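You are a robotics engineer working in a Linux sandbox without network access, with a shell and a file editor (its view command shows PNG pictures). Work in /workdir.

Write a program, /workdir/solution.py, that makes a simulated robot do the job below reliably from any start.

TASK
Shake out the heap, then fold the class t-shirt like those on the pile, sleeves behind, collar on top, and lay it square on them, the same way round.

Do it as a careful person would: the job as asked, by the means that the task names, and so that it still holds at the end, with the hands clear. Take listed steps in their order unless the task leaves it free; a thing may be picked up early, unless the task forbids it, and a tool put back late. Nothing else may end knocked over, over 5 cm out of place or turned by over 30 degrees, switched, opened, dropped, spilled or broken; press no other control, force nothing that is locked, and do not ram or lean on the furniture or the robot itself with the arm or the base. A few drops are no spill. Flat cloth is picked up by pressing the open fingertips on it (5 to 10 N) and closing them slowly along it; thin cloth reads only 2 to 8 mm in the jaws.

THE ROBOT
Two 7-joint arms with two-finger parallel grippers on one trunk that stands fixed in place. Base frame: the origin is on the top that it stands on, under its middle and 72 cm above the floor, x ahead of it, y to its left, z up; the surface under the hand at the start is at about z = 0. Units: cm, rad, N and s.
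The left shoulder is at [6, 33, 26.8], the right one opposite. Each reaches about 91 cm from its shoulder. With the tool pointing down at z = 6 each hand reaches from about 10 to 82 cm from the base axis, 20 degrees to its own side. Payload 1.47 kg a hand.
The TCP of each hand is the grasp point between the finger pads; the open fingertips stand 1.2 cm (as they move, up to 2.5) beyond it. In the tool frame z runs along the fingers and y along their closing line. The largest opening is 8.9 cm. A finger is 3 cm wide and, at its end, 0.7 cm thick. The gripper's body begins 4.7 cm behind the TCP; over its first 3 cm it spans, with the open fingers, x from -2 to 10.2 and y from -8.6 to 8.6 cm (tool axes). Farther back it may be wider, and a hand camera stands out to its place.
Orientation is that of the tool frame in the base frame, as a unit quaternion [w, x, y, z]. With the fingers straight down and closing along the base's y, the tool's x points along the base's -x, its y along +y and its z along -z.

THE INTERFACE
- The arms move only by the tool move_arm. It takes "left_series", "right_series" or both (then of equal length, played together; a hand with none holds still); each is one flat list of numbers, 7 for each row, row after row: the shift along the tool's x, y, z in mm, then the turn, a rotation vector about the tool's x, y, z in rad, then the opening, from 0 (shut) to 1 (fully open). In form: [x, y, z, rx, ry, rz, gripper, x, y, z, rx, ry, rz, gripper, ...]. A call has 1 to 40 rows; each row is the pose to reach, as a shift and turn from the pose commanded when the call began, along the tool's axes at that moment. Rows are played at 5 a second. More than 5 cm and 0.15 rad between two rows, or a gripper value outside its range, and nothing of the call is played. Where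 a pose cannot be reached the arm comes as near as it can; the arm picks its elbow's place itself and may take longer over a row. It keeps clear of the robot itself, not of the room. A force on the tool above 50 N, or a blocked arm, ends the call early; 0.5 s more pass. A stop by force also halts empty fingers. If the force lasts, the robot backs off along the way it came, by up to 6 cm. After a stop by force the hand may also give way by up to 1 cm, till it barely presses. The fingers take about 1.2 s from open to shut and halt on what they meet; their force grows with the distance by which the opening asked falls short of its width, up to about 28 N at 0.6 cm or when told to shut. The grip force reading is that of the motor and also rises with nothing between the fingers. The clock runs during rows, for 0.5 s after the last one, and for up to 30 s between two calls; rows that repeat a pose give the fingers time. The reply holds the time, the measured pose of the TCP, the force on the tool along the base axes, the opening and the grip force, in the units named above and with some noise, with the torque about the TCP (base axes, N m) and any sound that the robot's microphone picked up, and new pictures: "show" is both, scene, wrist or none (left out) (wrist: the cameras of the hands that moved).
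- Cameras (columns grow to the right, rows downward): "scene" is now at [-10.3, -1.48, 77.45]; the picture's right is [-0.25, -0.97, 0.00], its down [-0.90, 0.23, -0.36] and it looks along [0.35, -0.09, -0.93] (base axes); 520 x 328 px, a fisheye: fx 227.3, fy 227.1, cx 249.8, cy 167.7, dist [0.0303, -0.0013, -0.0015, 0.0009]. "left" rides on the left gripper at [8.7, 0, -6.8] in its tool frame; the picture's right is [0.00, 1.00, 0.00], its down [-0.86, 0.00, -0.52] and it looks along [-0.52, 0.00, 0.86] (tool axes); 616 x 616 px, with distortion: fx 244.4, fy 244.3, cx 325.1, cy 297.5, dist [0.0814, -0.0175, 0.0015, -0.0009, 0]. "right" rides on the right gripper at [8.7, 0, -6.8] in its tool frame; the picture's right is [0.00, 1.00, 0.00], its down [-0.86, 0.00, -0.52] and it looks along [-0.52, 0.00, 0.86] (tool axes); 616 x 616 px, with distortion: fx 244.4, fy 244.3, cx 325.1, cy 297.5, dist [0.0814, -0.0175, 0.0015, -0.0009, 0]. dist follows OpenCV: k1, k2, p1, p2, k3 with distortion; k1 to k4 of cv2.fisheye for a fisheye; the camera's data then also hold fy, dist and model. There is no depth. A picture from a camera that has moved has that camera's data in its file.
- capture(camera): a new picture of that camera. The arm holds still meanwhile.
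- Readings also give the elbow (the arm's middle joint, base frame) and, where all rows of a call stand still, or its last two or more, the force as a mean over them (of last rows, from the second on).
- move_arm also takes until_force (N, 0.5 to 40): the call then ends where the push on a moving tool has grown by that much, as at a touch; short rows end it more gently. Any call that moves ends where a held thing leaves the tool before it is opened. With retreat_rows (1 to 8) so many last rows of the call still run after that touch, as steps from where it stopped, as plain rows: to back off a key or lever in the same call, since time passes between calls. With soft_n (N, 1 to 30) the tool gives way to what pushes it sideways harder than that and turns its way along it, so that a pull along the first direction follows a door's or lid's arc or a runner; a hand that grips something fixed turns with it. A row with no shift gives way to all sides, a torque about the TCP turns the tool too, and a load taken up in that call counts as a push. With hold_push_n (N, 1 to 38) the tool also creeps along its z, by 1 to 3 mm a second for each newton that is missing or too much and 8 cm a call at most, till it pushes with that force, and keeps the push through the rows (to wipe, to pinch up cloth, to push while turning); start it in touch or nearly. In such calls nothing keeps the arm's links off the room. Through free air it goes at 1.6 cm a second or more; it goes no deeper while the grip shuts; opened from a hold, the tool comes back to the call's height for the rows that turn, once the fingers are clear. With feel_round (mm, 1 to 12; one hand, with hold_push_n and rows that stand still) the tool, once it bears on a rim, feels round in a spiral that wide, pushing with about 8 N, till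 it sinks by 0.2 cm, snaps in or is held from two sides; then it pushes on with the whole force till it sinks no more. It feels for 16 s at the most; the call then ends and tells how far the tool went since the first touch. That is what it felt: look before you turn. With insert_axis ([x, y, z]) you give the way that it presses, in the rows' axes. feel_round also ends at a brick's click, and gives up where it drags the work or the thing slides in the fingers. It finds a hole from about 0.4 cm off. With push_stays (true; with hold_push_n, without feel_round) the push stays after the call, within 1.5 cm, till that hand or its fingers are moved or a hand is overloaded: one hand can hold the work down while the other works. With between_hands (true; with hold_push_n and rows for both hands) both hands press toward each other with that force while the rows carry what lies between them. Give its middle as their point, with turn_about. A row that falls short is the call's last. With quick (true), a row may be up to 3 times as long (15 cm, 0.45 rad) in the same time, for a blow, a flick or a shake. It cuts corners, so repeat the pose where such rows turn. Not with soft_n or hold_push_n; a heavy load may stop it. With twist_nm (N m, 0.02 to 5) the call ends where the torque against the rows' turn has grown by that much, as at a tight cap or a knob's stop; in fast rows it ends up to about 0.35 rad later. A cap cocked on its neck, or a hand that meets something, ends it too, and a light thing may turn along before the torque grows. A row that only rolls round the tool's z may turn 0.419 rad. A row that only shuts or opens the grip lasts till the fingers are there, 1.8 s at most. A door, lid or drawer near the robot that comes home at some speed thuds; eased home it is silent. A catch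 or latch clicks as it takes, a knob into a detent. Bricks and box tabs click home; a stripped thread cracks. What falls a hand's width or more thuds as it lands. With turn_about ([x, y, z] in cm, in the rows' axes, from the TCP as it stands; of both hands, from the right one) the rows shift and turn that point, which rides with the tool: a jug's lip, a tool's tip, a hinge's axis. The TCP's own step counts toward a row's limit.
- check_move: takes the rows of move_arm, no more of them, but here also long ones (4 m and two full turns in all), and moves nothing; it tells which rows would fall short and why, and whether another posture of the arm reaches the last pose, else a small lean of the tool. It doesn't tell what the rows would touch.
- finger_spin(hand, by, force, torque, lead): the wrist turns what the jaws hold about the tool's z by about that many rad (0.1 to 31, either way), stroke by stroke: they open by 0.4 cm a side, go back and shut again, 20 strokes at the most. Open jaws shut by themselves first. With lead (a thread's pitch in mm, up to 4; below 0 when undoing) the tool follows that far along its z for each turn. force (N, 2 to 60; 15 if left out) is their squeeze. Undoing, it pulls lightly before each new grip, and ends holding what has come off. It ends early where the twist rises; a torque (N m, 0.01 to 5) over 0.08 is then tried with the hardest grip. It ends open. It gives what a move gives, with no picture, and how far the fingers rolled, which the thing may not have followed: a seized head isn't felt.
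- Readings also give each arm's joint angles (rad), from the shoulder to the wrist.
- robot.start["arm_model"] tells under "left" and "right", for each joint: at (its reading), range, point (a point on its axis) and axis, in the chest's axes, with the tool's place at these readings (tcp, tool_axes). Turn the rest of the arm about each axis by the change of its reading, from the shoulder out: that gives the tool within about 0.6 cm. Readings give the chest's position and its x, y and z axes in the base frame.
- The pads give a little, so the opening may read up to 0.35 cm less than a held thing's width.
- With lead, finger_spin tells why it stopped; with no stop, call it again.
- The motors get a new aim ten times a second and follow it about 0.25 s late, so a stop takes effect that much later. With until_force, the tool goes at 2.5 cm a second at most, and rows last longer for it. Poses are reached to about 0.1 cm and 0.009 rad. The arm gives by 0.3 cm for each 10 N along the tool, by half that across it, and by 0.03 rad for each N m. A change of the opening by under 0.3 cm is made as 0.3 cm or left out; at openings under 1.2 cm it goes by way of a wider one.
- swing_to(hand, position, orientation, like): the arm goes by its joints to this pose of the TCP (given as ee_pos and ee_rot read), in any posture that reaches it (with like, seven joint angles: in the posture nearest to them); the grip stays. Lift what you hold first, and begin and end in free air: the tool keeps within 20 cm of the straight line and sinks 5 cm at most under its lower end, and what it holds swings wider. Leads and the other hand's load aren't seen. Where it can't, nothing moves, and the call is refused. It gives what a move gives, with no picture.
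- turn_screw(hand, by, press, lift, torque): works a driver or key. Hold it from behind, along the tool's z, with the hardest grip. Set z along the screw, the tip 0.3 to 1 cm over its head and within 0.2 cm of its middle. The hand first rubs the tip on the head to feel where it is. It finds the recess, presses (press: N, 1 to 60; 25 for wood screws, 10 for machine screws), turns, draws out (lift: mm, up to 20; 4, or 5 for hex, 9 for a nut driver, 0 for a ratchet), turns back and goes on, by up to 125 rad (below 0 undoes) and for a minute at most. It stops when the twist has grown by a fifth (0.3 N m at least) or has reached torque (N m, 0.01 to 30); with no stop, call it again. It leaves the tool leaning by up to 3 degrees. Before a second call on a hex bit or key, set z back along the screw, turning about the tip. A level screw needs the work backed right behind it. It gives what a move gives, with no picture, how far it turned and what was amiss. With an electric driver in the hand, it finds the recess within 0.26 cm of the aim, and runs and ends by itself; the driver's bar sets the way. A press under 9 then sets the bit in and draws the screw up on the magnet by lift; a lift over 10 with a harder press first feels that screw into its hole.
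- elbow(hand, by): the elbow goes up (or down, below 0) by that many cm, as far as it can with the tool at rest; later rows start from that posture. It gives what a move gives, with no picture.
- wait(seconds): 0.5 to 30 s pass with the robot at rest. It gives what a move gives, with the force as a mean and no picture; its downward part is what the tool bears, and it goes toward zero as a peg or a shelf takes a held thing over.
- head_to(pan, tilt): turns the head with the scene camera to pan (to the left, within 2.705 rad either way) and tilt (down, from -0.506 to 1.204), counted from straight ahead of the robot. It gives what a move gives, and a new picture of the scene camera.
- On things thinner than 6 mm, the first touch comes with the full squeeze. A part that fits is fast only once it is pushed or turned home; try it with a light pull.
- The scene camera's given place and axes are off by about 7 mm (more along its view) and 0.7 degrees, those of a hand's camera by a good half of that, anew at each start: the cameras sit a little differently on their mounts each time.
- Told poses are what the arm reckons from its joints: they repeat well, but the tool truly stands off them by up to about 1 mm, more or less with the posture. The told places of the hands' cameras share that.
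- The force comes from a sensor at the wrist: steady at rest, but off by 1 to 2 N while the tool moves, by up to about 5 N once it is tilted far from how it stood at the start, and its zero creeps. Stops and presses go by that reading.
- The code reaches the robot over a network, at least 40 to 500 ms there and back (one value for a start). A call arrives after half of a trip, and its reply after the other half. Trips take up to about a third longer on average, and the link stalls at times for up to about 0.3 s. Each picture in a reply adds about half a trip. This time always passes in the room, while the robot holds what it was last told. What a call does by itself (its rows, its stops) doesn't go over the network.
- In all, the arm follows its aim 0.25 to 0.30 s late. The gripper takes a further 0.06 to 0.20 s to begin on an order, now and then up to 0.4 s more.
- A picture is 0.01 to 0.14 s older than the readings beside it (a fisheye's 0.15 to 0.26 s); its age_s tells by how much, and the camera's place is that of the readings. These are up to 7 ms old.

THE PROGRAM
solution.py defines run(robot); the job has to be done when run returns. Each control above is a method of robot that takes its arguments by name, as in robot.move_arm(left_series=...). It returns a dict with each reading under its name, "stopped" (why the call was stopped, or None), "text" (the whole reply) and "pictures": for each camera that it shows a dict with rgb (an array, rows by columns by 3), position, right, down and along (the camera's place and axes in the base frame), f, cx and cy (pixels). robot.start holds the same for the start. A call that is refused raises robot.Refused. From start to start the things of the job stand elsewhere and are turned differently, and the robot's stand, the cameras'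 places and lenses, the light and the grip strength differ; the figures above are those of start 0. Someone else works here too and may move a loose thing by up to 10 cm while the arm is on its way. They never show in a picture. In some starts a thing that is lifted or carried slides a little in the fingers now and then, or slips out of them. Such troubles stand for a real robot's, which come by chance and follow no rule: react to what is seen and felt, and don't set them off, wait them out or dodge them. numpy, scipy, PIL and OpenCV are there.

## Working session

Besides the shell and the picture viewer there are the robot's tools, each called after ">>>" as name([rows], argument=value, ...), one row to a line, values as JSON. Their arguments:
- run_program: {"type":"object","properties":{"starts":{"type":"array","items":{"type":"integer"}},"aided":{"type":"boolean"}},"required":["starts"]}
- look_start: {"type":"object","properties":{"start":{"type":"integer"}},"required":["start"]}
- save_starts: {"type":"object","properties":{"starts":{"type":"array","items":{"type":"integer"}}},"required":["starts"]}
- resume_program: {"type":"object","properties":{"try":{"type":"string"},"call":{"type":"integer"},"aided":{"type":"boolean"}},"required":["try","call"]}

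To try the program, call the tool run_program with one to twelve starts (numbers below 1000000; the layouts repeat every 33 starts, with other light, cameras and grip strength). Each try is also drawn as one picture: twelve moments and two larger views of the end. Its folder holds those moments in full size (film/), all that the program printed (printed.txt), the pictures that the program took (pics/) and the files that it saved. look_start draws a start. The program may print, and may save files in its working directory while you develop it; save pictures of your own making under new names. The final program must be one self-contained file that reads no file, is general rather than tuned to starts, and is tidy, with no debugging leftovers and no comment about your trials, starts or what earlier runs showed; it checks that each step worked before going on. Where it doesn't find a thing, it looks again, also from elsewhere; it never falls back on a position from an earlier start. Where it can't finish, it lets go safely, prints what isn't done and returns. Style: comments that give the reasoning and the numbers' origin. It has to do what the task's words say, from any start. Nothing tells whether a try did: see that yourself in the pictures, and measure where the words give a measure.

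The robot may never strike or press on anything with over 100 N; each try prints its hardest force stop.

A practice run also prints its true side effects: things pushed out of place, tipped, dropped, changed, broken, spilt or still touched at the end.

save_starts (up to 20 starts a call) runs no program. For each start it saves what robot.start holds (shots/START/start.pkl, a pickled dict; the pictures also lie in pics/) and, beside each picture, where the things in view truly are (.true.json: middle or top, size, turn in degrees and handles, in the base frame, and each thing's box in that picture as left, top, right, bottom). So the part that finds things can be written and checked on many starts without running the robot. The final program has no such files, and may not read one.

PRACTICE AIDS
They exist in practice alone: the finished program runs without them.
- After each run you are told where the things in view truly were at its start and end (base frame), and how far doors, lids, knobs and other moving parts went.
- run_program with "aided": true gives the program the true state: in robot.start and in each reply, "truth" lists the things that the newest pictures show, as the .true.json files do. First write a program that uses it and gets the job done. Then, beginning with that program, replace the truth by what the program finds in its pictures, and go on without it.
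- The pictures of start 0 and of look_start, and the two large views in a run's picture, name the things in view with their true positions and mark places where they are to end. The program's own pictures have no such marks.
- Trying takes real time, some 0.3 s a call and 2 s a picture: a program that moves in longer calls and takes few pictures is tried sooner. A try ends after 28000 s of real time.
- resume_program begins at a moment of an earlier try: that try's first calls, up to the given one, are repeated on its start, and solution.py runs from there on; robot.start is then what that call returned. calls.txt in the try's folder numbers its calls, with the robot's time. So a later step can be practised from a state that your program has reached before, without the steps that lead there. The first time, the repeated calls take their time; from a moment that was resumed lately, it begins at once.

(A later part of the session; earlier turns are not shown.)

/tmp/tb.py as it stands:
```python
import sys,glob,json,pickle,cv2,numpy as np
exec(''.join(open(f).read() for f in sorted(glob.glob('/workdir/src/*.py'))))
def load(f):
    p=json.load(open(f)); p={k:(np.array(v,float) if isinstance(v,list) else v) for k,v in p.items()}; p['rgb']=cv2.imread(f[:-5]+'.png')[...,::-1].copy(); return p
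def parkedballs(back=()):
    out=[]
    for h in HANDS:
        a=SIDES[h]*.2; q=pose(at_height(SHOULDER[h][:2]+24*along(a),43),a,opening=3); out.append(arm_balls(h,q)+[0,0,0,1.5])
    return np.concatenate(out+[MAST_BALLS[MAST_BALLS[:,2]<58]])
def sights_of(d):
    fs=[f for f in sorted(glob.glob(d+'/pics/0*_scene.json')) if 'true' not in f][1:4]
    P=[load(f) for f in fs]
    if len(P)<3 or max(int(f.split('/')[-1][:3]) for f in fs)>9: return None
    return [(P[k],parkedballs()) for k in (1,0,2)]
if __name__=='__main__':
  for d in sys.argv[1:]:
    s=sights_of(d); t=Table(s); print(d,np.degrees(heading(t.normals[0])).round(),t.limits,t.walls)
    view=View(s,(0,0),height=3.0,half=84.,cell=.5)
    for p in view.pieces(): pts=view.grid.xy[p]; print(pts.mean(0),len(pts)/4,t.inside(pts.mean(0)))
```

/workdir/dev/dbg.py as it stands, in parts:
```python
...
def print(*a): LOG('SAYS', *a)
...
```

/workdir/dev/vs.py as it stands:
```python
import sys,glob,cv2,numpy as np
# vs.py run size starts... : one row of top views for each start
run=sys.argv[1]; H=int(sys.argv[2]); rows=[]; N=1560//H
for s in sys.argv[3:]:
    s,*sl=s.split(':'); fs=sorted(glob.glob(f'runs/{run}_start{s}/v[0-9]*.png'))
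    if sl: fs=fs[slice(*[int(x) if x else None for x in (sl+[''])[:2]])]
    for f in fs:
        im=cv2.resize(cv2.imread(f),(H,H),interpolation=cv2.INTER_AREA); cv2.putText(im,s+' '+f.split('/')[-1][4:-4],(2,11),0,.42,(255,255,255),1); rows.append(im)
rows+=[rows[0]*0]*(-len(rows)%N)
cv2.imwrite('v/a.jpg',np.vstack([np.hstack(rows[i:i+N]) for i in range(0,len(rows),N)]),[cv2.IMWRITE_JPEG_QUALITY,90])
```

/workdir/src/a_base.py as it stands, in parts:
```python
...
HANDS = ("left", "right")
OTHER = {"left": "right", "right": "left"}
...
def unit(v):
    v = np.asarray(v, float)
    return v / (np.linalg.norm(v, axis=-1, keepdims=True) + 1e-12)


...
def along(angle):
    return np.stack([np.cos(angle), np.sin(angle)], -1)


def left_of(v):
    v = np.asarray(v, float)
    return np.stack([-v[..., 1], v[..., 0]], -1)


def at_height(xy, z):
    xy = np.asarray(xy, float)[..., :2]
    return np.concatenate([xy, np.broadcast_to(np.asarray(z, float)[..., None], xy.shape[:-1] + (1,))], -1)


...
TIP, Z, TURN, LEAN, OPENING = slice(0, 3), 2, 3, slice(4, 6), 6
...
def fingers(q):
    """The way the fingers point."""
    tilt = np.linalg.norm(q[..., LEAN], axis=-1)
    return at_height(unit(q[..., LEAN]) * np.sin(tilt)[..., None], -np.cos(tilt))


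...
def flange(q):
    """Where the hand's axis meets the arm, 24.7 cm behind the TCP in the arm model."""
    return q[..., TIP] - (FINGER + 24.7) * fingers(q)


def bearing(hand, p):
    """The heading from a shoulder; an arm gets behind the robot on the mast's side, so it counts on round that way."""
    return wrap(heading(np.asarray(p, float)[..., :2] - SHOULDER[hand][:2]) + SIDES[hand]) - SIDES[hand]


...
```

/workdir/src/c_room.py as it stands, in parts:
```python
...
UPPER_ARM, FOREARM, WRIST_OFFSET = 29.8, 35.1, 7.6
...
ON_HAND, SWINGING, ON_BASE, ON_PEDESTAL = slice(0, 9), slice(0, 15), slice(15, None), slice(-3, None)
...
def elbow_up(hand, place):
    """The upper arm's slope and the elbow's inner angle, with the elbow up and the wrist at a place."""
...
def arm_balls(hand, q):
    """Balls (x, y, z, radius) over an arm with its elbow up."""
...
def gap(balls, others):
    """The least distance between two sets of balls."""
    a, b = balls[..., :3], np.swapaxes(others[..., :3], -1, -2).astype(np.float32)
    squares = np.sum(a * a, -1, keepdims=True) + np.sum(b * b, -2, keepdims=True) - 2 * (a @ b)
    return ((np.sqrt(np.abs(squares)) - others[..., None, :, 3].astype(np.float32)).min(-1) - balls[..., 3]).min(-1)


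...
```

```bash
cd /workdir; cat > /tmp/w2.py <<'E'
import sys,re; sys.path.insert(0,'/tmp')
import tb
from tb import *
old=wrist
def new(hand,q,gain=.6):
    end,down=flange(q),fingers(q); angle=bearing(hand,end); outward=along(angle)
    slope,inner=elbow_up(hand,end-WRIST_OFFSET*at_height(outward,0))
    pitch=slope+inner-1.72-np.sum(q[...,LEAN]*outward,-1)
    angle=angle-gain*np.arctan2(np.sum(q[...,LEAN]*left_of(outward),-1),np.maximum(np.sin(np.minimum(pitch,1.57)),.2))
    outward=at_height(along(angle),0)
    return end-WRIST_OFFSET*unit(outward-down*np.sum(outward*down,-1,keepdims=True))
def g(Q):
    b={h:arm_balls(h,Q[h]) for h in HANDS}
    return min(gap(b[h][SWINGING],b[OTHER[h]]) for h in HANDS)-1.5
ok=[]
for f in sorted(glob.glob('runs/02[4-9]_*/log.txt')):
    for l in open(f):
        m=re.match(r'\d+ \[.*?\] (\S+) L (\S+) w\S+ F\S+ q(\S+) R (\S+) w\S+ F\S+ q(\S+)',l)
        if m:
            Q={h:np.r_[eval(m[a]),0] for h,a in (('left',2),('right',4))}
            if np.linalg.norm((Q['left']-Q['right'])[:2])>35 and 'other arm' not in l: continue
            r=[]
            for w in (old,new,lambda h,q:new(h,q,.9)): tb.wrist=w; r.append(g(Q))
            if 'other arm' in l: print(f[5:-8],m[1],np.round(r,1),m[2],m[4],re.findall('short by [0-9.]+',l))
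            else: ok.append(r)
ok=np.array(ok); print(len(ok),np.percentile(ok,[0,1,3,10],axis=0).round(1))
E
python3 /tmp/w2.py
```

```text
024_start69 shake<lay_down [-3.5 -3.5 -3.5] 1.0,-18.6,37.0,-0.6,-0.0,-0.0 31.2,-41.2,36.1,-2.1,0.0,-0.0 ['short by 2.9']
024_start81 shake<lay_down [-2.5 -2.5 -2.5] -1.5,-19.7,36.1,1.0,0.0,0.0 32.6,-42.2,36.0,1.0,0.0,0.0 ['short by 0.3']
024_start87 shake<lay_down [-4.8 -4.8 -4.8] -2.4,-16.7,36.6,-2.2,0.0,-0.0 29.6,-42.1,36.0,0.9,-0.0,-0.0 ['short by 2.0']
027_start100 tuck_under<fold_in_half [ 4.8  1.6 -0.1] 18.1,3.8,4.8,-3.6,-0.0,0.2 30.6,-2.3,3.8,-0.4,-0.0,0.4 ['short by 1.4']
027_start104 pinch<lift_onto_pile [-0.1 -0.1 -0.1] -15.9,20.4,0.5,-1.5,-0.0,-0.2 -15.0,8.4,0.6,4.6,0.0,0.1 []
027_start112 follow<travel [3.5 3.8 3.9] -13.5,21.3,0.9,-4.7,-0.0,-0.1 3.3,6.5,29.8,3.6,-0.3,-0.4 ['short by 3.1']
027_start112 follow<travel [3.5 3.8 4. ] -13.5,21.3,0.9,-4.7,-0.0,-0.1 3.5,6.3,29.6,3.6,-0.3,-0.4 ['short by 3.4']
029_start137 tuck_under<fold_in_half [ 4.2  0.3 -1.3] 21.3,2.8,3.8,-3.4,0.1,0.2 32.4,-1.6,2.6,-0.3,-0.0,0.4 ['short by 1.5']
029_start137 tuck_under<fold_in_half [ 3.8 -0.1 -1.7] 21.2,2.4,3.4,-3.4,0.1,0.2 32.4,-1.6,2.5,-0.3,-0.0,0.4 ['short by 1.1']
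029_start137 tuck_under<fold_in_half [ 1.8 -1.3 -2.7] 21.7,1.8,1.7,-3.5,0.1,0.2 32.2,-2.6,1.0,-0.3,0.0,0.3 ['short by 1.3']
029_start150 tuck_under<fold_in_half [ 2.5 -0.4 -1.7] 22.5,2.1,2.5,-3.5,0.1,0.2 33.6,-3.0,1.7,-0.3,0.0,0.3 ['short by 1.5']
029_start150 tuck_under<fold_in_half [ 2.3 -0.5 -1.8] 22.2,1.8,2.3,-3.5,0.1,0.2 33.6,-2.9,1.8,-0.3,0.0,0.3 ['short by 1.0']
029_start150 tuck_under<fold_in_half [ 3.3 -0.3 -2. ] 22.1,3.3,3.4,-3.5,0.1,0.2 32.0,-1.0,2.6,-0.3,0.0,0.4 ['short by 1.2']
029_start150 tuck_under<fold_in_half [ 3.2 -0.6 -2.3] 22.1,3.1,3.1,-3.5,0.1,0.2 32.1,-0.9,2.6,-0.3,0.0,0.4 ['short by 1.0']
029_start154 tuck_under<fold_in_half [ 1.5 -1.3 -2.7] 21.6,3.1,2.1,-3.5,0.1,0.2 33.0,-1.3,1.8,-0.3,0.1,0.3 ['short by 0.5']
029_start154 tuck_under<fold_in_half [ 1.8 -0.7 -2.1] 21.5,2.9,1.9,-3.5,0.1,0.2 32.5,-2.4,1.0,-0.3,0.1,0.3 ['short by 1.7']
029_start157 shake<lay_down [-7.2 -7.8 -8. ] -7.4,-17.7,36.9,-0.6,-0.1,-0.0 24.3,-44.1,36.0,0.9,-0.0,-0.1 ['short by 3.0']
029_start157 tuck_under<fold_in_half [ 2.9 -0.  -1.6] 19.8,3.7,5.1,-3.5,0.0,0.2 31.3,-0.7,4.8,-0.3,0.0,0.4 ['short by 0.4']
029_start157 tuck_under<fold_in_half [ 3.  -0.1 -1.6] 19.8,3.6,5.1,-3.5,0.0,0.2 31.5,-0.7,4.9,-0.3,0.0,0.4 ['short by 0.4']
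029_start157 tuck_under<fold_in_half [ 3.4  0.3 -1.4] 20.1,3.5,4.8,-3.5,0.0,0.2 31.6,-1.6,3.7,-0.3,0.0,0.4 ['short by 1.5']
029_start157 tuck_under<fold_in_half [ 3.4  0.4 -1.3] 20.1,3.5,4.7,-3.5,0.0,0.2 31.6,-1.7,3.8,-0.3,-0.0,0.4 ['short by 1.4']
3574 [[-4.3 -4.3 -4.3]
 [-2.9 -2.9 -2.9]
 [-0.3 -0.3 -0.4]
 [ 1.   1.   1. ]]
```

```bash
cd /workdir; grep -h '^pile -\?[0-9]' runs/029_*/log.txt /dev/null -H | sed 's/runs.029_start//; s/.log.txt:pile//' | tr '\n' ';'; echo; python3 - <<'E'
import json,glob
S=set()
for f in glob.glob('shots/*/pics/000_scene.true.json')+glob.glob('runs/029*/pics/*true.json')[:0]:
    d=json.load(open(f)); d=d if isinstance(d,list) else d.get('things',d)
    for t in d:
        if 'folded' in t['name']: S.add(str(t.get('size')))
print(S); print([t for t in d if 'teal' in t['name']])
E
python3 dev/vs.py 029 195 162 137:330:440 145:180:280
```

```text
132 29.7,-9.5 -126.9 21.0,17.1,5.9;132 29.7,-8.8 -127.5 20.8,17.4,5.9;133 -26.1,-18.0 -47.5 21.6,17.7,5.9;133 -26.1,-17.9 -47.7 21.5,17.6,5.9;134 29.5,-10.4 -126.6 21.1,17.7,5.9;134 30.2,-10.8 -126.6 21.2,17.8,5.9;137 -19.7,-14.3 -72.5 21.3,17.5,5.9;137 -19.7,-14.2 -72.5 21.1,17.5,5.9;139 33.6,-5.9 -144.2 20.9,17.2,5.9;139 33.3,-6.3 -145.5 20.9,17.4,5.9;143 33.2,-5.8 -141.6 21.6,17.8,5.9;143 32.2,-5.3 -142.1 21.6,18.0,5.9;145 -21.5,-9.8 -31.2 20.9,17.3,5.9;145 -21.5,-9.7 -32.0 21.0,17.4,5.9;150 -19.9,-10.8 -45.0 21.6,17.8,5.9;150 -19.8,-10.7 -46.5 21.7,17.9,5.9;154 -21.7,-6.7 -64.5 21.0,17.2,5.9;154 -21.5,-5.4 -64.7 20.9,17.3,5.9;157 -24.9,-7.9 -28.1 21.5,17.7,5.9;162 -21.2,-6.2 -40.6 21.1,17.3,6.0;162 -22.3,-4.0 -41.8 20.7,17.2,6.0;
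{'[18.9, 22.9, 2.1]'}
[{'name': 'teal class t-shirt', 'centre': [20.2, 1.6, 3.2], 'corners': [[21.7, 13.7, 0.4], [16.3, 12.2, 0.4], [15.7, -10.3, 0.9], [24.5, -8.4, 0.2]], 'top_z': 11.1, 'own_corners': [[14.1, 6.7, 0.1], [20.0, 2.3, 0.1], [17.2, -9.0, 0.1], [21.4, 11.0, 0.1]], 'lies_open': 0.21, 'neck': [24.9, -5.7, 0.5], 'box': [275, 158, 335, 213]}]
```

View /workdir/v/a.jpg

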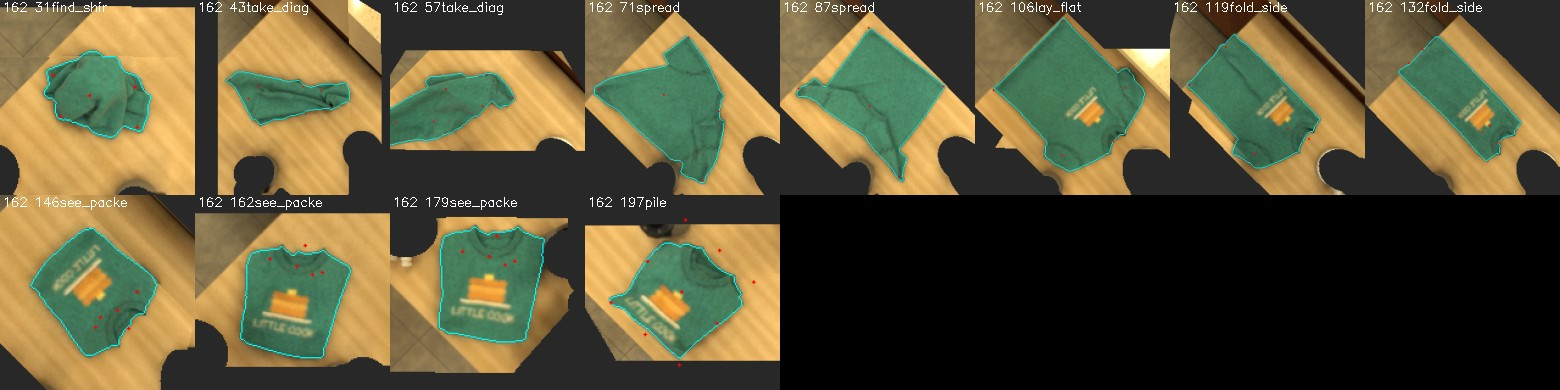

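```bash
cd /workdir; grep -h 'truth end' runs/029_*/log.txt | sed 's/.*neck/neck/; s/open.*top/top/' ; ls runs/029_start162/pics | tail -8; ls runs/029_start162 | grep -v '^v[0-9]'; ls runs/029_start162/film
```

```text
neck [23.6, -17.1, 6.4] top 10.7 corners [[31.2, -21.6, 7.1], [41.7, -4.8, 8.5], [29.0, 4.0, 7.5], [16.4, -10.8, 7.0]]
neck [-18.7, -25.6, 6.4] top 10.2 corners [[-27.4, -4.4, 8.2], [-39.1, -14.8, 9.1], [-25.5, -30.7, 8.5], [-12.6, -19.3, 6.6]]
neck [23.5, -19.0, 6.4] top 10.9 corners [[33.0, -24.2, 7.1], [42.4, -7.0, 8.5], [29.9, 2.1, 7.9], [17.9, -13.5, 7.4]]
neck [24.0, -20.5, 6.4] top 10.4 corners [[32.8, -25.1, 5.7], [42.9, -7.1, 7.9], [30.0, 1.7, 7.9], [18.8, -15.3, 7.6]]
neck [-14.2, -24.2, 6.3] top 10.4 corners [[-15.0, -2.5, 8.2], [-29.6, -6.4, 8.7], [-25.1, -24.1, 6.8], [-4.2, -19.1, 6.3]]
neck [-17.7, -25.4, 6.4] top 11.0 corners [[-15.1, -4.1, 8.2], [-30.7, -5.2, 7.4], [-27.3, -25.2, 6.3], [-7.1, -20.1, 8.5]]
neck [24.9, -13.6, 6.4] top 10.5 corners [[46.6, -7.4, 7.7], [36.7, 5.7, 7.9], [20.6, -5.7, 7.3], [30.2, -20.4, 7.7]]
neck [22.4, -12.1, 6.1] top 9.8 corners [[45.3, -4.5, 8.3], [35.5, 7.8, 8.8], [17.0, -3.0, 5.3], [29.4, -18.7, 6.7]]
neck [-11.9, -14.8, 6.3] top 11.7 corners [[-7.8, -7.1, 6.2], [-26.3, 0.9, 7.5], [-34.1, -10.5, 7.9], [-16.4, -22.0, 7.2]]
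neck [-13.8, -14.4, 6.6] top 10.6 corners [[-21.1, 2.1, 8.4], [-33.1, -7.1, 8.1], [-18.3, -23.6, 6.6], [-6.7, -13.6, 7.7]]
neck [-17.7, -14.2, 6.5] top 11.2 corners [[-18.6, 6.8, 8.0], [-32.6, 0.1, 8.7], [-25.4, -17.5, 9.0], [-9.1, -9.6, 6.9]]
neck [-15.9, -9.4, 6.4] top 11.1 corners [[-9.8, -0.4, 6.4], [-22.9, 9.4, 8.1], [-35.7, -3.2, 6.2], [-24.0, -17.6, 6.4]]
182_right.json
182_right.png
194_right.json
194_right.png
213_left.json
213_left.png
233_right.json
233_right.png
calls.txt
film
film.png
log.txt
pics
printed.txt
solution.py
state.pkl
00_0s.png
01_19s.png
02_39s.png
03_80s.png
04_109s.png
05_136s.png
06_164s.png
07_207s.png
08_269s.png
09_337s.png
10_399s.png
11_480s.png
```

View /workdir/runs/029_start162/film.png

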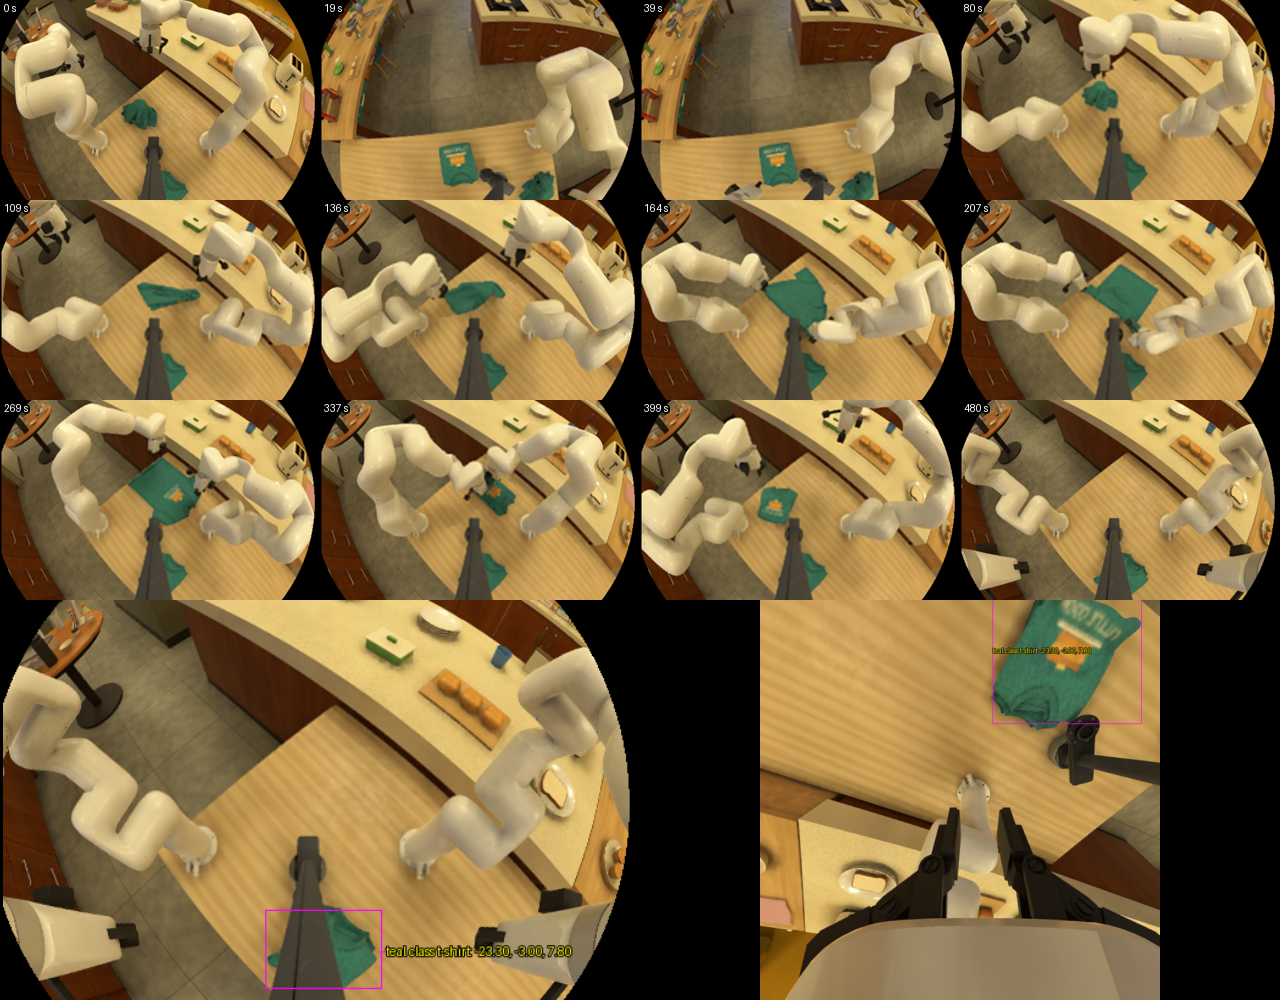

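```bash
cd /workdir; python3 - <<'E'
import glob,cv2,numpy as np,re
rows=[]
for s,lo in ((145,186),(137,317),(150,335)):
    fs=[f for f in sorted(glob.glob(f'runs/029_start{s}/v[0-9]*.png')) if int(re.match(r'v\d+_(\d+)',f.split('/')[-1])[1])>=lo]
    fs=fs[:4]+fs[5:7]
    rows.append(np.hstack([cv2.putText(cv2.resize(cv2.imread(f),(260,260),interpolation=cv2.INTER_CUBIC),f'{s} '+f.split('/')[-1][4:-4],(2,11),0,.42,(255,255,255),1) for f in fs]))
cv2.imwrite('v/a.jpg',np.vstack(rows),[cv2.IMWRITE_JPEG_QUALITY,90])
E
```

```text
(no output)
```

View /workdir/v/a.jpg

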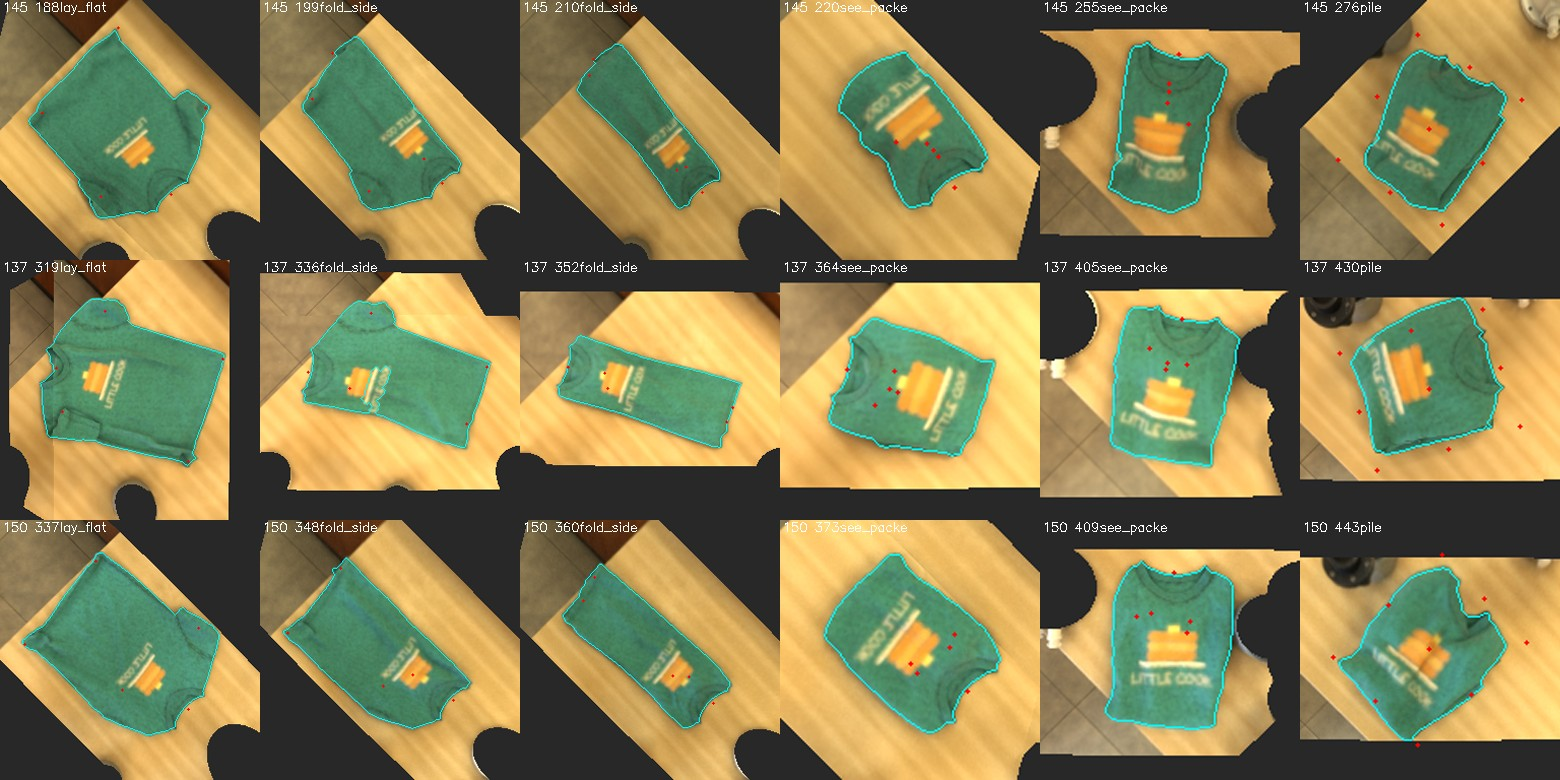

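```bash
cd /workdir; grep -A14 '^428 \[' runs/029_start150/log.txt | cut -c1-260; echo; grep -B1 -A22 'pinch<lift_onto' runs/029_start137/log.txt | cut -c1-230 | head -16; echo;  grep -B2 -A6 '^201 \[' runs/029_start133/log.txt | cut -c1-330
```

```text
428 [5161 t=1008.3 c=52] pinch<lift_onto_pile L -12.1,22.2,3.7,-4.4,0.1,-0.0 w0.72 F-1 q2.3,-0.6,0.5,3.0,0.3,0.8,-2.0 R -13.6,9.3,3.7,4.3,0.4,-0.1 w0.76 F-0 q0.0,-1.1,1.9,1.8,0.7,1.3,-2.7  
   held 0.72,0.76
429 [5168 t=1009.6 c=52] set_elbow<set_elbows L -12.1,22.2,3.6,-4.4,0.1,-0.0 w0.72 F-1 q2.1,-0.7,0.7,3.0,0.5,0.8,-2.1 R -13.6,9.3,3.7,4.3,0.4,-0.1 w0.76 F-0 q0.0,-1.1,1.9,1.8,0.7,1.3,-2.7  
430 [5180 t=1011.9 c=52] lift_onto_pile<attempt L -12.4,22.1,21.0,-4.4,-0.1,-0.1 w0.72 F-1 q2.1,-1.2,0.3,2.8,0.3,1.4,-2.1 R -13.7,9.4,21.0,4.3,0.3,-0.0 w0.76 F-1 q0.2,-0.9,1.5,1.8,0.5,1.5,-2.7  
431 [5187 t=1013.2 c=52] set_elbow<set_elbows L -12.4,22.1,21.0,-4.4,-0.1,-0.1 w0.72 F-1 q1.9,-1.3,0.5,2.8,0.5,1.5,-2.4 R -13.7,9.4,20.9,4.3,0.3,-0.0 w0.76 F-1 q0.2,-0.9,1.5,1.8,0.5,1.5,-2.7  
432 [5217 t=1018.9 c=52] lift_onto_pile<attempt L -5.5,-16.6,30.9,-5.0,1.0,-0.5 w0.68 F-0 q1.8,0.2,0.6,1.8,-1.1,1.7,-2.5 R -14.7,-25.4,31.0,3.5,0.6,-0.1 w0.76 F-2 q0.9,-1.5,0.9,2.0,0.4,2.3,-2.1  
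433 [5223 t=1020.2 c=52] swing<set_elbow L -5.7,-16.6,31.0,-5.0,1.0,-0.5 w0.68 F-1 q2.0,0.2,0.4,1.8,-1.1,1.7,-2.5 R -14.7,-25.4,31.0,3.5,0.6,-0.1 w0.76 F-2 q0.9,-1.5,0.9,2.0,0.4,2.3,-2.1  
434 [5239 t=1023.4 c=52] lift_onto_pile<attempt L -10.2,-11.5,22.0,-5.1,0.7,-0.4 w0.68 F-1 q2.6,0.1,-0.3,2.1,-0.8,1.3,-2.5 R -20.0,-19.8,21.3,3.5,0.5,-0.1 w0.76 F-1 q0.8,-1.5,1.1,2.0,0.7,2.2,-1.9  left hand out of reach, approached as far as the arm can: row 8
435 [5257 t=1026.9 c=52] swing<set_elbow L -10.2,-11.5,22.0,-5.1,0.7,-0.4 w0.64 F-1 q0.5,-0.6,1.6,2.1,-0.2,1.0,-2.9 R -20.0,-19.8,21.3,3.5,0.5,-0.1 w0.76 F-1 q0.8,-1.5,1.1,2.0,0.7,2.2,-1.9  
436 [5262 t=1028.3 c=52] set_elbow<set_elbows L -10.2,-11.5,22.0,-5.1,0.7,-0.4 w0.64 F-1 q0.5,-0.8,1.5,2.1,0.0,1.0,-3.0 R -20.0,-19.8,21.3,3.5,0.5,-0.1 w0.76 F-1 q0.8,-1.5,1.1,2.0,0.7,2.2,-1.9  
437 [5280 t=1031.7 c=52] lift_onto_pile<attempt L -21.0,-0.1,7.2,-5.1,0.2,-0.2 w0.6 F-0 q0.7,-0.3,1.7,2.4,-0.1,0.6,-2.6 R -30.3,-8.9,7.3,3.5,0.3,-0.2 w0.76 F-0 q0.5,-1.6,1.4,1.8,1.3,2.0,-1.8  
438 [5288 t=1033.0 c=52] set_elbow<set_elbows L -21.0,-0.1,7.2,-5.1,0.2,-0.2 w0.6 F-0 q0.6,-0.2,1.7,2.4,-0.2,0.6,-2.5 R -30.3,-8.9,7.3,3.5,0.3,-0.2 w0.76 F-0 q0.5,-1.6,1.4,1.8,1.3,2.0,-1.8  
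439 [5302 t=1035.4 c=52] set_elbow<set_elbows L -21.0,-0.1,7.2,-5.1,0.2,-0.2 w0.6 F-0 q0.6,-0.2,1.7,2.4,-0.2,0.6,-2.5 R -30.3,-8.9,7.3,3.5,0.2,-0.2 w0.76 F-0 q-0.1,-0.4,2.6,2.0,0.2,1.2,-1.1  
440 [5309 t=1036.9 c=52] let_go<lift_onto_pile L -22.3,1.9,14.9,-5.1,0.2,-0.3 w5.96 F-1 q1.3,-0.3,1.1,2.4,0.0,0.9,-2.7 R -32.4,-7.3,14.8,3.5,0.3,-0.2 w6.0 F-0 q-0.1,-0.4,2.6,1.7,0.2,1.4,-1.1  
441 [5311 t=1038.2 c=52] set_elbow<set_elbows L -22.3,1.9,14.8,-5.1,0.2,-0.2 w5.96 F-1 q1.4,-0.2,1.0,2.4,-0.1,0.9,-2.6 R -32.4,-7.3,14.8,3.5,0.3,-0.2 w6.0 F-0 q-0.1,-0.4,2.6,1.7,0.2,1.4,-1.1  

418 [5045 t=922.3 c=50] set_elbow<set_elbows L -12.2,22.3,1.0,-2.6,0.0,0.0 w6.08 F1 q2.2,-0.5,0.6,3.1,0.5,0.6,-0.3 R -14.5,10.3,1.0,4.4,0.1,0.2 w5.83 F0 q0.2,-0.9,1.9,2.3,1.1,0.7,-3.1  
419 [5081 t=927.7 c=50] pinch<lift_onto_pile L -12.2,22.2,0.8,-2.6,0.0,-0.0 w0.84 F8 q2.2,-0.5,0.6,3.1,0.5,0.6,-0.3 R -14.3,10.8,-0.1,4.4,0.1,0.2 w0.53 F7 q0.2,-0.9,1.9,2.3,1.2,0.7,-3.1  
420 [5091 t=929.2 c=50] pinch<lift_onto_pile L -12.1,22.1,3.8,-2.7,0.3,-0.2 w0.81 F0 q2.2,-0.6,0.8,3.0,0.2,0.8,0.0 R -14.4,10.2,3.6,4.3,0.5,0.4 w0.53 F-1 q0.4,-1.2,1.8,2.2,0.8,0.8,-2.5  
   held 0.81,0.53
421 [5097 t=930.3 c=50] set_elbow<set_elbows L -12.1,22.1,3.8,-2.7,0.3,-0.2 w0.81 F0 q2.1,-0.7,1.0,3.0,0.4,0.9,-0.1 R -14.4,10.2,3.6,4.3,0.5,0.4 w0.53 F-1 q0.4,-1.2,1.8,2.2,0.8,0.8,-2.5  
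422 [5108 t=932.4 c=50] lift_onto_pile<attempt L -12.2,22.2,20.9,-2.6,0.2,-0.2 w0.78 F-0 q2.1,-1.1,0.6,2.7,0.3,1.5,-0.2 R -14.4,10.3,21.0,4.4,0.3,0.2 w0.53 F-1 q0.4,-0.9,1.4,2.0,0.6,1.2,-2.7  
423 [5136 t=938.1 c=50] lift_onto_pile<attempt L -10.1,-24.8,28.7,-3.6,0.4,-0.6 w0.71 F-1 q0.1,-1.0,1.4,1.8,0.6,0.9,-2.0 R -21.5,-28.5,28.9,3.5,0.4,-0.1 w0.47 F-0 q1.1,-1.3,0.9,2.0,0.7,2.2,-1.6  
424 [5162 t=942.8 c=50] lift_onto_pile<attempt L -16.0,-5.3,7.1,-3.6,0.0,-0.5 w0.71 F1 q0.8,-0.8,1.6,2.6,1.2,0.4,-2.1 R -27.7,-8.6,7.2,3.5,0.2,-0.2 w0.47 F0 q0.6,-1.4,1.5,2.0,1.1,1.8,-1.8  
425 [5178 t=945.2 c=50] set_elbow<set_elbows L -16.1,-5.3,7.1,-3.6,0.0,-0.5 w0.71 F1 q0.9,-0.2,1.3,2.7,-0.6,0.2,-0.8 R -27.7,-8.7,7.3,3.5,0.2,-0.2 w0.47 F0 q0.6,-1.4,1.5,2.0,1.1,1.8,-1.8  
426 [5197 t=947.3 c=50] set_elbow<set_elbows L -16.1,-5.3,7.1,-3.6,0.0,-0.5 w0.71 F1 q0.9,-0.2,1.3,2.7,-0.6,0.2,-0.8 R -27.7,-8.6,7.2,3.5,0.2,-0.2 w0.47 F0 q-0.1,-0.3,2.6,2.1,0.1,1.1,-1.1  
427 [5204 t=948.6 c=50] let_go<lift_onto_pile L -16.0,-1.4,14.0,-3.6,0.0,-0.5 w6.04 F-0 q1.6,-0.5,0.7,2.7,-0.1,0.4,-1.2 R -29.6,-7.4,15.0,3.5,0.2,-0.2 w6.01 F0 q-0.1,-0.2,2.6,1.9,0.1,1.3,-1.1  
428 [5206 t=949.8 c=50] set_elbow<set_elbows L -16.1,-1.5,14.0,-3.6,0.0,-0.5 w6.04 F-0 q1.7,-0.4,0.6,2.7,-0.3,0.4,-1.1 R -29.6,-7.4,15.0,3.5,0.2,-0.2 w6.01 F0 q-0.1,-0.2,2.6,1.9,0.1,1.3,-1.1  
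429 [5208 t=952.1 c=50] follow<travel L -16.5,25.0,42.9,-2.8,-0.0,-0.0 w2.94 F-0 q1.9,-0.8,0.4,1.9,0.3,1.9,-0.5 R -16.7,-14.1,26.0,3.1,0.0,0.0 w3.01 F0 q-0.2,0.7,2.8,2.4,-0.2,1.4,-0.4  
   truth end own [[-8.5, -18.9, 5.8], [-21.5, -20.1, 6.4], [-15.5, -19.8, 7.7], [-14.1, -19.3, 7.4]] neck [-14.2, -24.2, 6.3] open 0.28 top 10.4 corners [[-15.0, -2.5, 8.2], [-29.6, -6.4, 8.7], [-25.1, -24.1, 6.8], [-4.2, -19.1, 6
   ONPILE t=952 off 0.1,3.2 ext 10.8,12.1 10.8,8.5 w 16.8,18.7,20.0,20.4,20.6 rough 6 does not lie square on the pile
   END corners -9.7,8.0,-10.4,-7.1,7.8,-8.1,9.3,13.3 own 7.8,9.3,5.1,-3.5,6.6,2.3,6.5,3.8 neck 11.2,2.3 top 10.4

199 [3268 t=517.7 c=39] follow<travel L -11.9,22.1,29.1,-4.4,0.0,0.0 w5.97 F0 q2.2,-1.0,0.3,2.5,0.2,1.6,-2.1 R -10.5,-20.3,29.2,4.7,-0.0,-0.0 w5.85 F-0 q1.7,-1.1,0.4,2.5,0.4,1.7,-2.8  
200 [3276 t=519.2 c=39] set_elbow<set_elbows L -11.9,22.1,29.0,-4.4,0.0,0.0 w5.97 F-0 q1.8,-1.1,0.4,2.5,0.4,1.7,-2.4 R -10.5,-20.3,29.2,4.7,-0.0,-0.0 w5.81 F-0 q1.7,-1.1,0.4,2.5,0.4,1.7,-2.8  
201 [3296 t=522.8 c=39] follow<travel L -11.9,22.6,4.9,-4.4,0.0,0.0 w5.97 F0 q2.2,-0.7,0.5,3.1,0.5,0.8,-2.1 R -13.6,9.3,9.2,4.3,0.2,0.1 w5.81 F0 q0.2,-0.6,1.8,2.2,0.5,0.9,-2.5  right hand out of reach, approached as far as the arm can: row 9 (row 9: the arm would meet the robot's body; short by 4.4 cm and 0.105 rad)
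202 [3302 t=524.2 c=39] set_elbow<set_elbows L -11.9,22.6,5.0,-4.4,0.0,0.0 w5.97 F0 q2.2,-0.8,0.6,3.1,0.5,0.9,-2.2 R -13.6,9.3,9.2,4.3,0.2,0.1 w5.81 F-0 q0.2,-0.6,1.8,2.2,0.5,0.9,-2.5  
203 [3308 t=525.7 c=39] set_elbow<set_elbows L -11.9,22.6,5.0,-4.4,0.0,0.0 w5.97 F0 q2.2,-0.8,0.6,3.1,0.5,0.9,-2.2 R -13.6,9.3,9.2,4.3,0.2,0.1 w5.81 F-0 q0.3,-0.8,1.7,2.1,0.7,1.0,-2.7  
204 [3320 t=527.5 c=39] follow<travel L -12.0,22.4,1.0,-4.4,0.0,0.0 w5.97 F0 q2.3,-0.5,0.5,3.1,0.5,0.6,-2.1 R -13.2,10.0,0.9,4.3,0.1,0.1 w5.85 F0 q0.1,-0.8,1.9,2.2,1.0,0.8,-2.9  
205 [3329 t=528.7 c=39] set_elbow<set_elbows L -12.0,22.4,1.0,-4.4,0.0,0.0 w5.97 F0 q2.3,-0.5,0.5,3.1,0.5,0.6,-2.1 R -13.2,10.0,0.9,4.3,0.1,0.1 w5.85 F0 q0.1,-0.8,1.9,2.2,1.0,0.8,-2.9  
206 [3338 t=530.1 c=39] set_elbow<set_elbows L -12.0,22.4,1.0,-4.4,0.0,0.0 w5.97 F0 q2.3,-0.5,0.5,3.1,0.5,0.6,-2.1 R -13.2,10.0,0.9,4.3,0.1,0.1 w5.85 F0 q0.1,-0.9,1.9,2.2,1.1,0.9,-2.9  
207 [3401 t=536.7 c=39] pinch<lift_onto_pile L -12.1,22.3,0.5,-4.4,0.0,0.0 w0.86 F6 q2.3,-0.5,0.5,3.1,0.5,0.5,-2.1 R -13.1,10.3,0.3,4.3,0.1,0.1 w1.01 F7 q0.1,-0.9,1.9,2.2,1.1,0.9,-3.0  
```

```bash
cd /workdir; for d in runs/027_* runs/029_*; do grep -q ONPILE $d/log.txt && echo "${d#runs/} $(grep '   held' $d/log.txt | tail -2 | tr -d '\n' | sed 's/   held//g') $(grep 'room lifting' $d/log.txt | tail -1 | cut -d' ' -f7,8) $(grep '   packet' $d/log.txt | tail -1 | sed 's/.*LW//; s/out.*//') $(grep ONPILE $d/log.txt | head -1 | cut -d' ' -f6-12) $(grep 'END corn' $d/log.txt | head -1 | sed 's/END corners//; s/own.*neck/n/')"; done
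```

```text
027_start100  0.64,0.76 0.67,0.76 20 0.1  23.3,20.2 w 18.7,19.9,22.6,21.1,20.1  off -1.9,-1.2 ext 10.6,10.9 13.7,12.6 w 20.4,20.9,23.0,23.2,20.3     -11.9,7.9,-11.7,-10.3,10.1,-9.7,6.7,10.2 n 10.2,-1.9 top 10.3
027_start104  0.67,0.67 0.88,0.91 22 -0.1  23.0,18.4 w 16.8,17.6,18.8,19.5,19.3  off -1.2,1.3 ext 11.6,11.5 11.7,10.5 w 17.0,17.5,19.5,21.3,21.2     -11.8,7.6,-11.5,-9.3,6.0,-10.7,6.3,9.9 n 7.9,0.6 top 10.0
027_start105  0.61,0.57 0.80,0.76 30 1.4  23.7,19.4 w 18.1,19.2,20.3,20.7,18.8  off -1.2,1.5 ext 10.9,10.9 13.1,10.0 w 18.2,19.2,20.4,20.6,20.3     7.8,10.7,-12.7,9.2,-11.4,-8.9,8.3,-9.5 n 9.6,1.2 top 9.6
027_start109  0.72,0.72 0.99,0.81 30 1.1  22.8,17.9 w 17.4,17.5,18.4,19.0,18.2  off -2.4,1.3 ext 10.1,11.7 13.0,9.2 w 17.3,18.3,19.9,20.8,20.5     -11.8,9.0,-12.2,-7.2,7.7,-9.4,7.1,10.5 n 8.0,-0.0 top 10.3
027_start112  0.68,0.73 0.81,0.96 30 0.3  23.3,18.9 w 17.4,17.5,19.4,20.1,18.7  off -2.0,0.9 ext 10.5,12.5 13.6,9.9 w 18.4,19.3,20.8,22.3,21.7     6.5,10.6,-12.1,9.0,-12.8,-8.0,7.6,-9.3 n 8.9,-0.2 top 10.9
027_start114  0.67,0.67 0.78,0.81 30 -0.2  22.7,19.2 w 18.5,18.8,19.3,18.5,18.5  off -1.4,1.2 ext 10.3,11.8 12.5,9.8 w 19.2,20.2,21.1,20.9,18.6     -11.6,10.0,-11.7,-8.8,8.9,-7.7,6.1,11.1 n 8.7,0.1 top 10.0
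027_start120  0.68,0.68 0.75,0.88 30 -0.6  23.7,20.0 w 18.8,19.7,20.6,20.1,20.9  off -2.1,0.9 ext 10.5,12.3 13.3,10.8 w 19.1,21.1,22.4,21.6,22.8     7.6,12.2,-11.8,10.4,-13.3,-7.8,7.1,-10.0 n 9.1,0.6 top 9.5
027_start121  0.68,0.59 0.88,0.83 22 0.6  22.6,20.1 w 18.5,19.1,20.5,21.0,20.4  off -2.0,0.4 ext 10.9,11.2 12.7,11.2 w 18.9,20.0,21.7,22.3,21.9     -11.7,9.3,-11.5,-9.4,7.2,-10.2,7.0,11.0 n 8.8,0.6 top 9.7
029_start132  0.76,0.61 0.94,0.83 14 0.9  23.9,17.5 w 15.8,16.7,18.0,18.8,17.1  off 0.2,-1.6 ext 11.2,8.4 10.1,9.2 w 15.2,16.3,17.0,17.5,17.4     9.3,9.0,-10.5,7.1,-9.7,-8.3,9.7,-9.3 n 10.3,0.2 top 10.7
029_start133  0.62,0.62 0.82,0.97 54 0.1  24.1,17.1 w 16.3,16.9,18.6,18.4,16.9  off -0.2,-0.3 ext 11.1,9.0 11.9,9.1 w 16.3,16.3,17.6,17.9,17.7     -10.9,8.2,-11.1,-7.5,9.9,-8.1,10.1,9.1 n 10.7,0.3 top 10.2
029_start134  0.64,0.72 0.92,0.76 14 0.9  23.8,17.0 w 16.1,16.4,18.3,18.5,16.7  off -0.5,-1.7 ext 10.9,9.6 10.9,10.1 w 16.3,16.9,18.1,19.1,19.2     9.1,10.2,-10.3,7.5,-10.2,-8.0,9.5,-8.3 n 10.6,-0.5 top 10.9
029_start137  0.65,0.40 0.81,0.53 61 -0.3  23.1,17.6 w 15.8,16.8,17.6,18.1,18.0  off 0.1,3.2 ext 10.8,12.1 10.8,8.5 w 16.8,18.7,20.0,20.4,20.6     -9.7,8.0,-10.4,-7.1,7.8,-8.1,9.3,13.3 n 11.2,2.3 top 10.4
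029_start139  0.63,0.63 1.01,0.71 12 0.3  23.3,17.5 w 16.6,17.6,18.4,17.6,17.2  off -0.8,0.3 ext 11.1,9.8 10.7,9.3 w 16.5,16.9,18.3,17.6,17.3     -10.3,8.4,-9.6,-8.0,10.1,-7.7,10.5,9.8 n 11.0,1.2 top 10.5
029_start143  0.72,0.68 0.72,0.72 24 0.5  24.4,17.9 w 16.6,17.2,17.9,18.0,17.8  off 0.2,-1.3 ext 12.4,9.7 11.1,10.6 w 17.8,19.2,20.1,19.6,19.5     -10.8,7.5,-10.7,-8.3,10.6,-11.1,10.4,8.9 n 11.9,-0.6 top 9.8
029_start145  0.40,0.65 0.65,0.40 42 0.5  24.6,13.7 w 13.7,13.5,13.9,14.1,15.1  off 0.6,0.0 ext 11.1,8.7 11.3,9.1 w 14.8,15.3,16.6,17.5,17.7     10.2,9.4,-9.7,6.4,-10.3,-7.4,10.8,-7.8 n 10.8,0.7 top 11.7
029_start150  0.68,0.72 0.72,0.76 54 0.2  25.1,17.5 w 16.6,17.2,18.4,18.4,18.1  off -0.8,0.4 ext 10.6,9.9 12.6,9.9 w 15.7,18.4,19.1,18.6,18.0     -10.2,7.8,-11.8,-7.2,10.4,-7.8,11.1,7.5 n 6.8,1.8 top 10.6
029_start154  0.64,0.64 0.95,0.92 50 0.7  22.6,17.1 w 16.1,16.1,17.1,18.4,17.5  off -0.7,0.8 ext 10.1,9.4 10.4,9.2 w 10.2,16.1,17.2,18.4,18.6     -9.8,7.9,-9.7,-7.6,9.2,-8.6,9.1,9.5 n 9.6,-0.3 top 11.2
029_start162  0.68,0.59 0.88,0.84 53 0.8  23.5,19.7 w 18.4,18.7,19.7,20.9,20.7  off -1.7,-0.0 ext 9.4,10.0 11.4,11.0 w 18.3,18.4,20.0,20.4,18.1     6.9,11.0,-9.4,9.6,-10.6,-8.3,7.8,-11.3 n 8.3,0.2 top 11.1
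```

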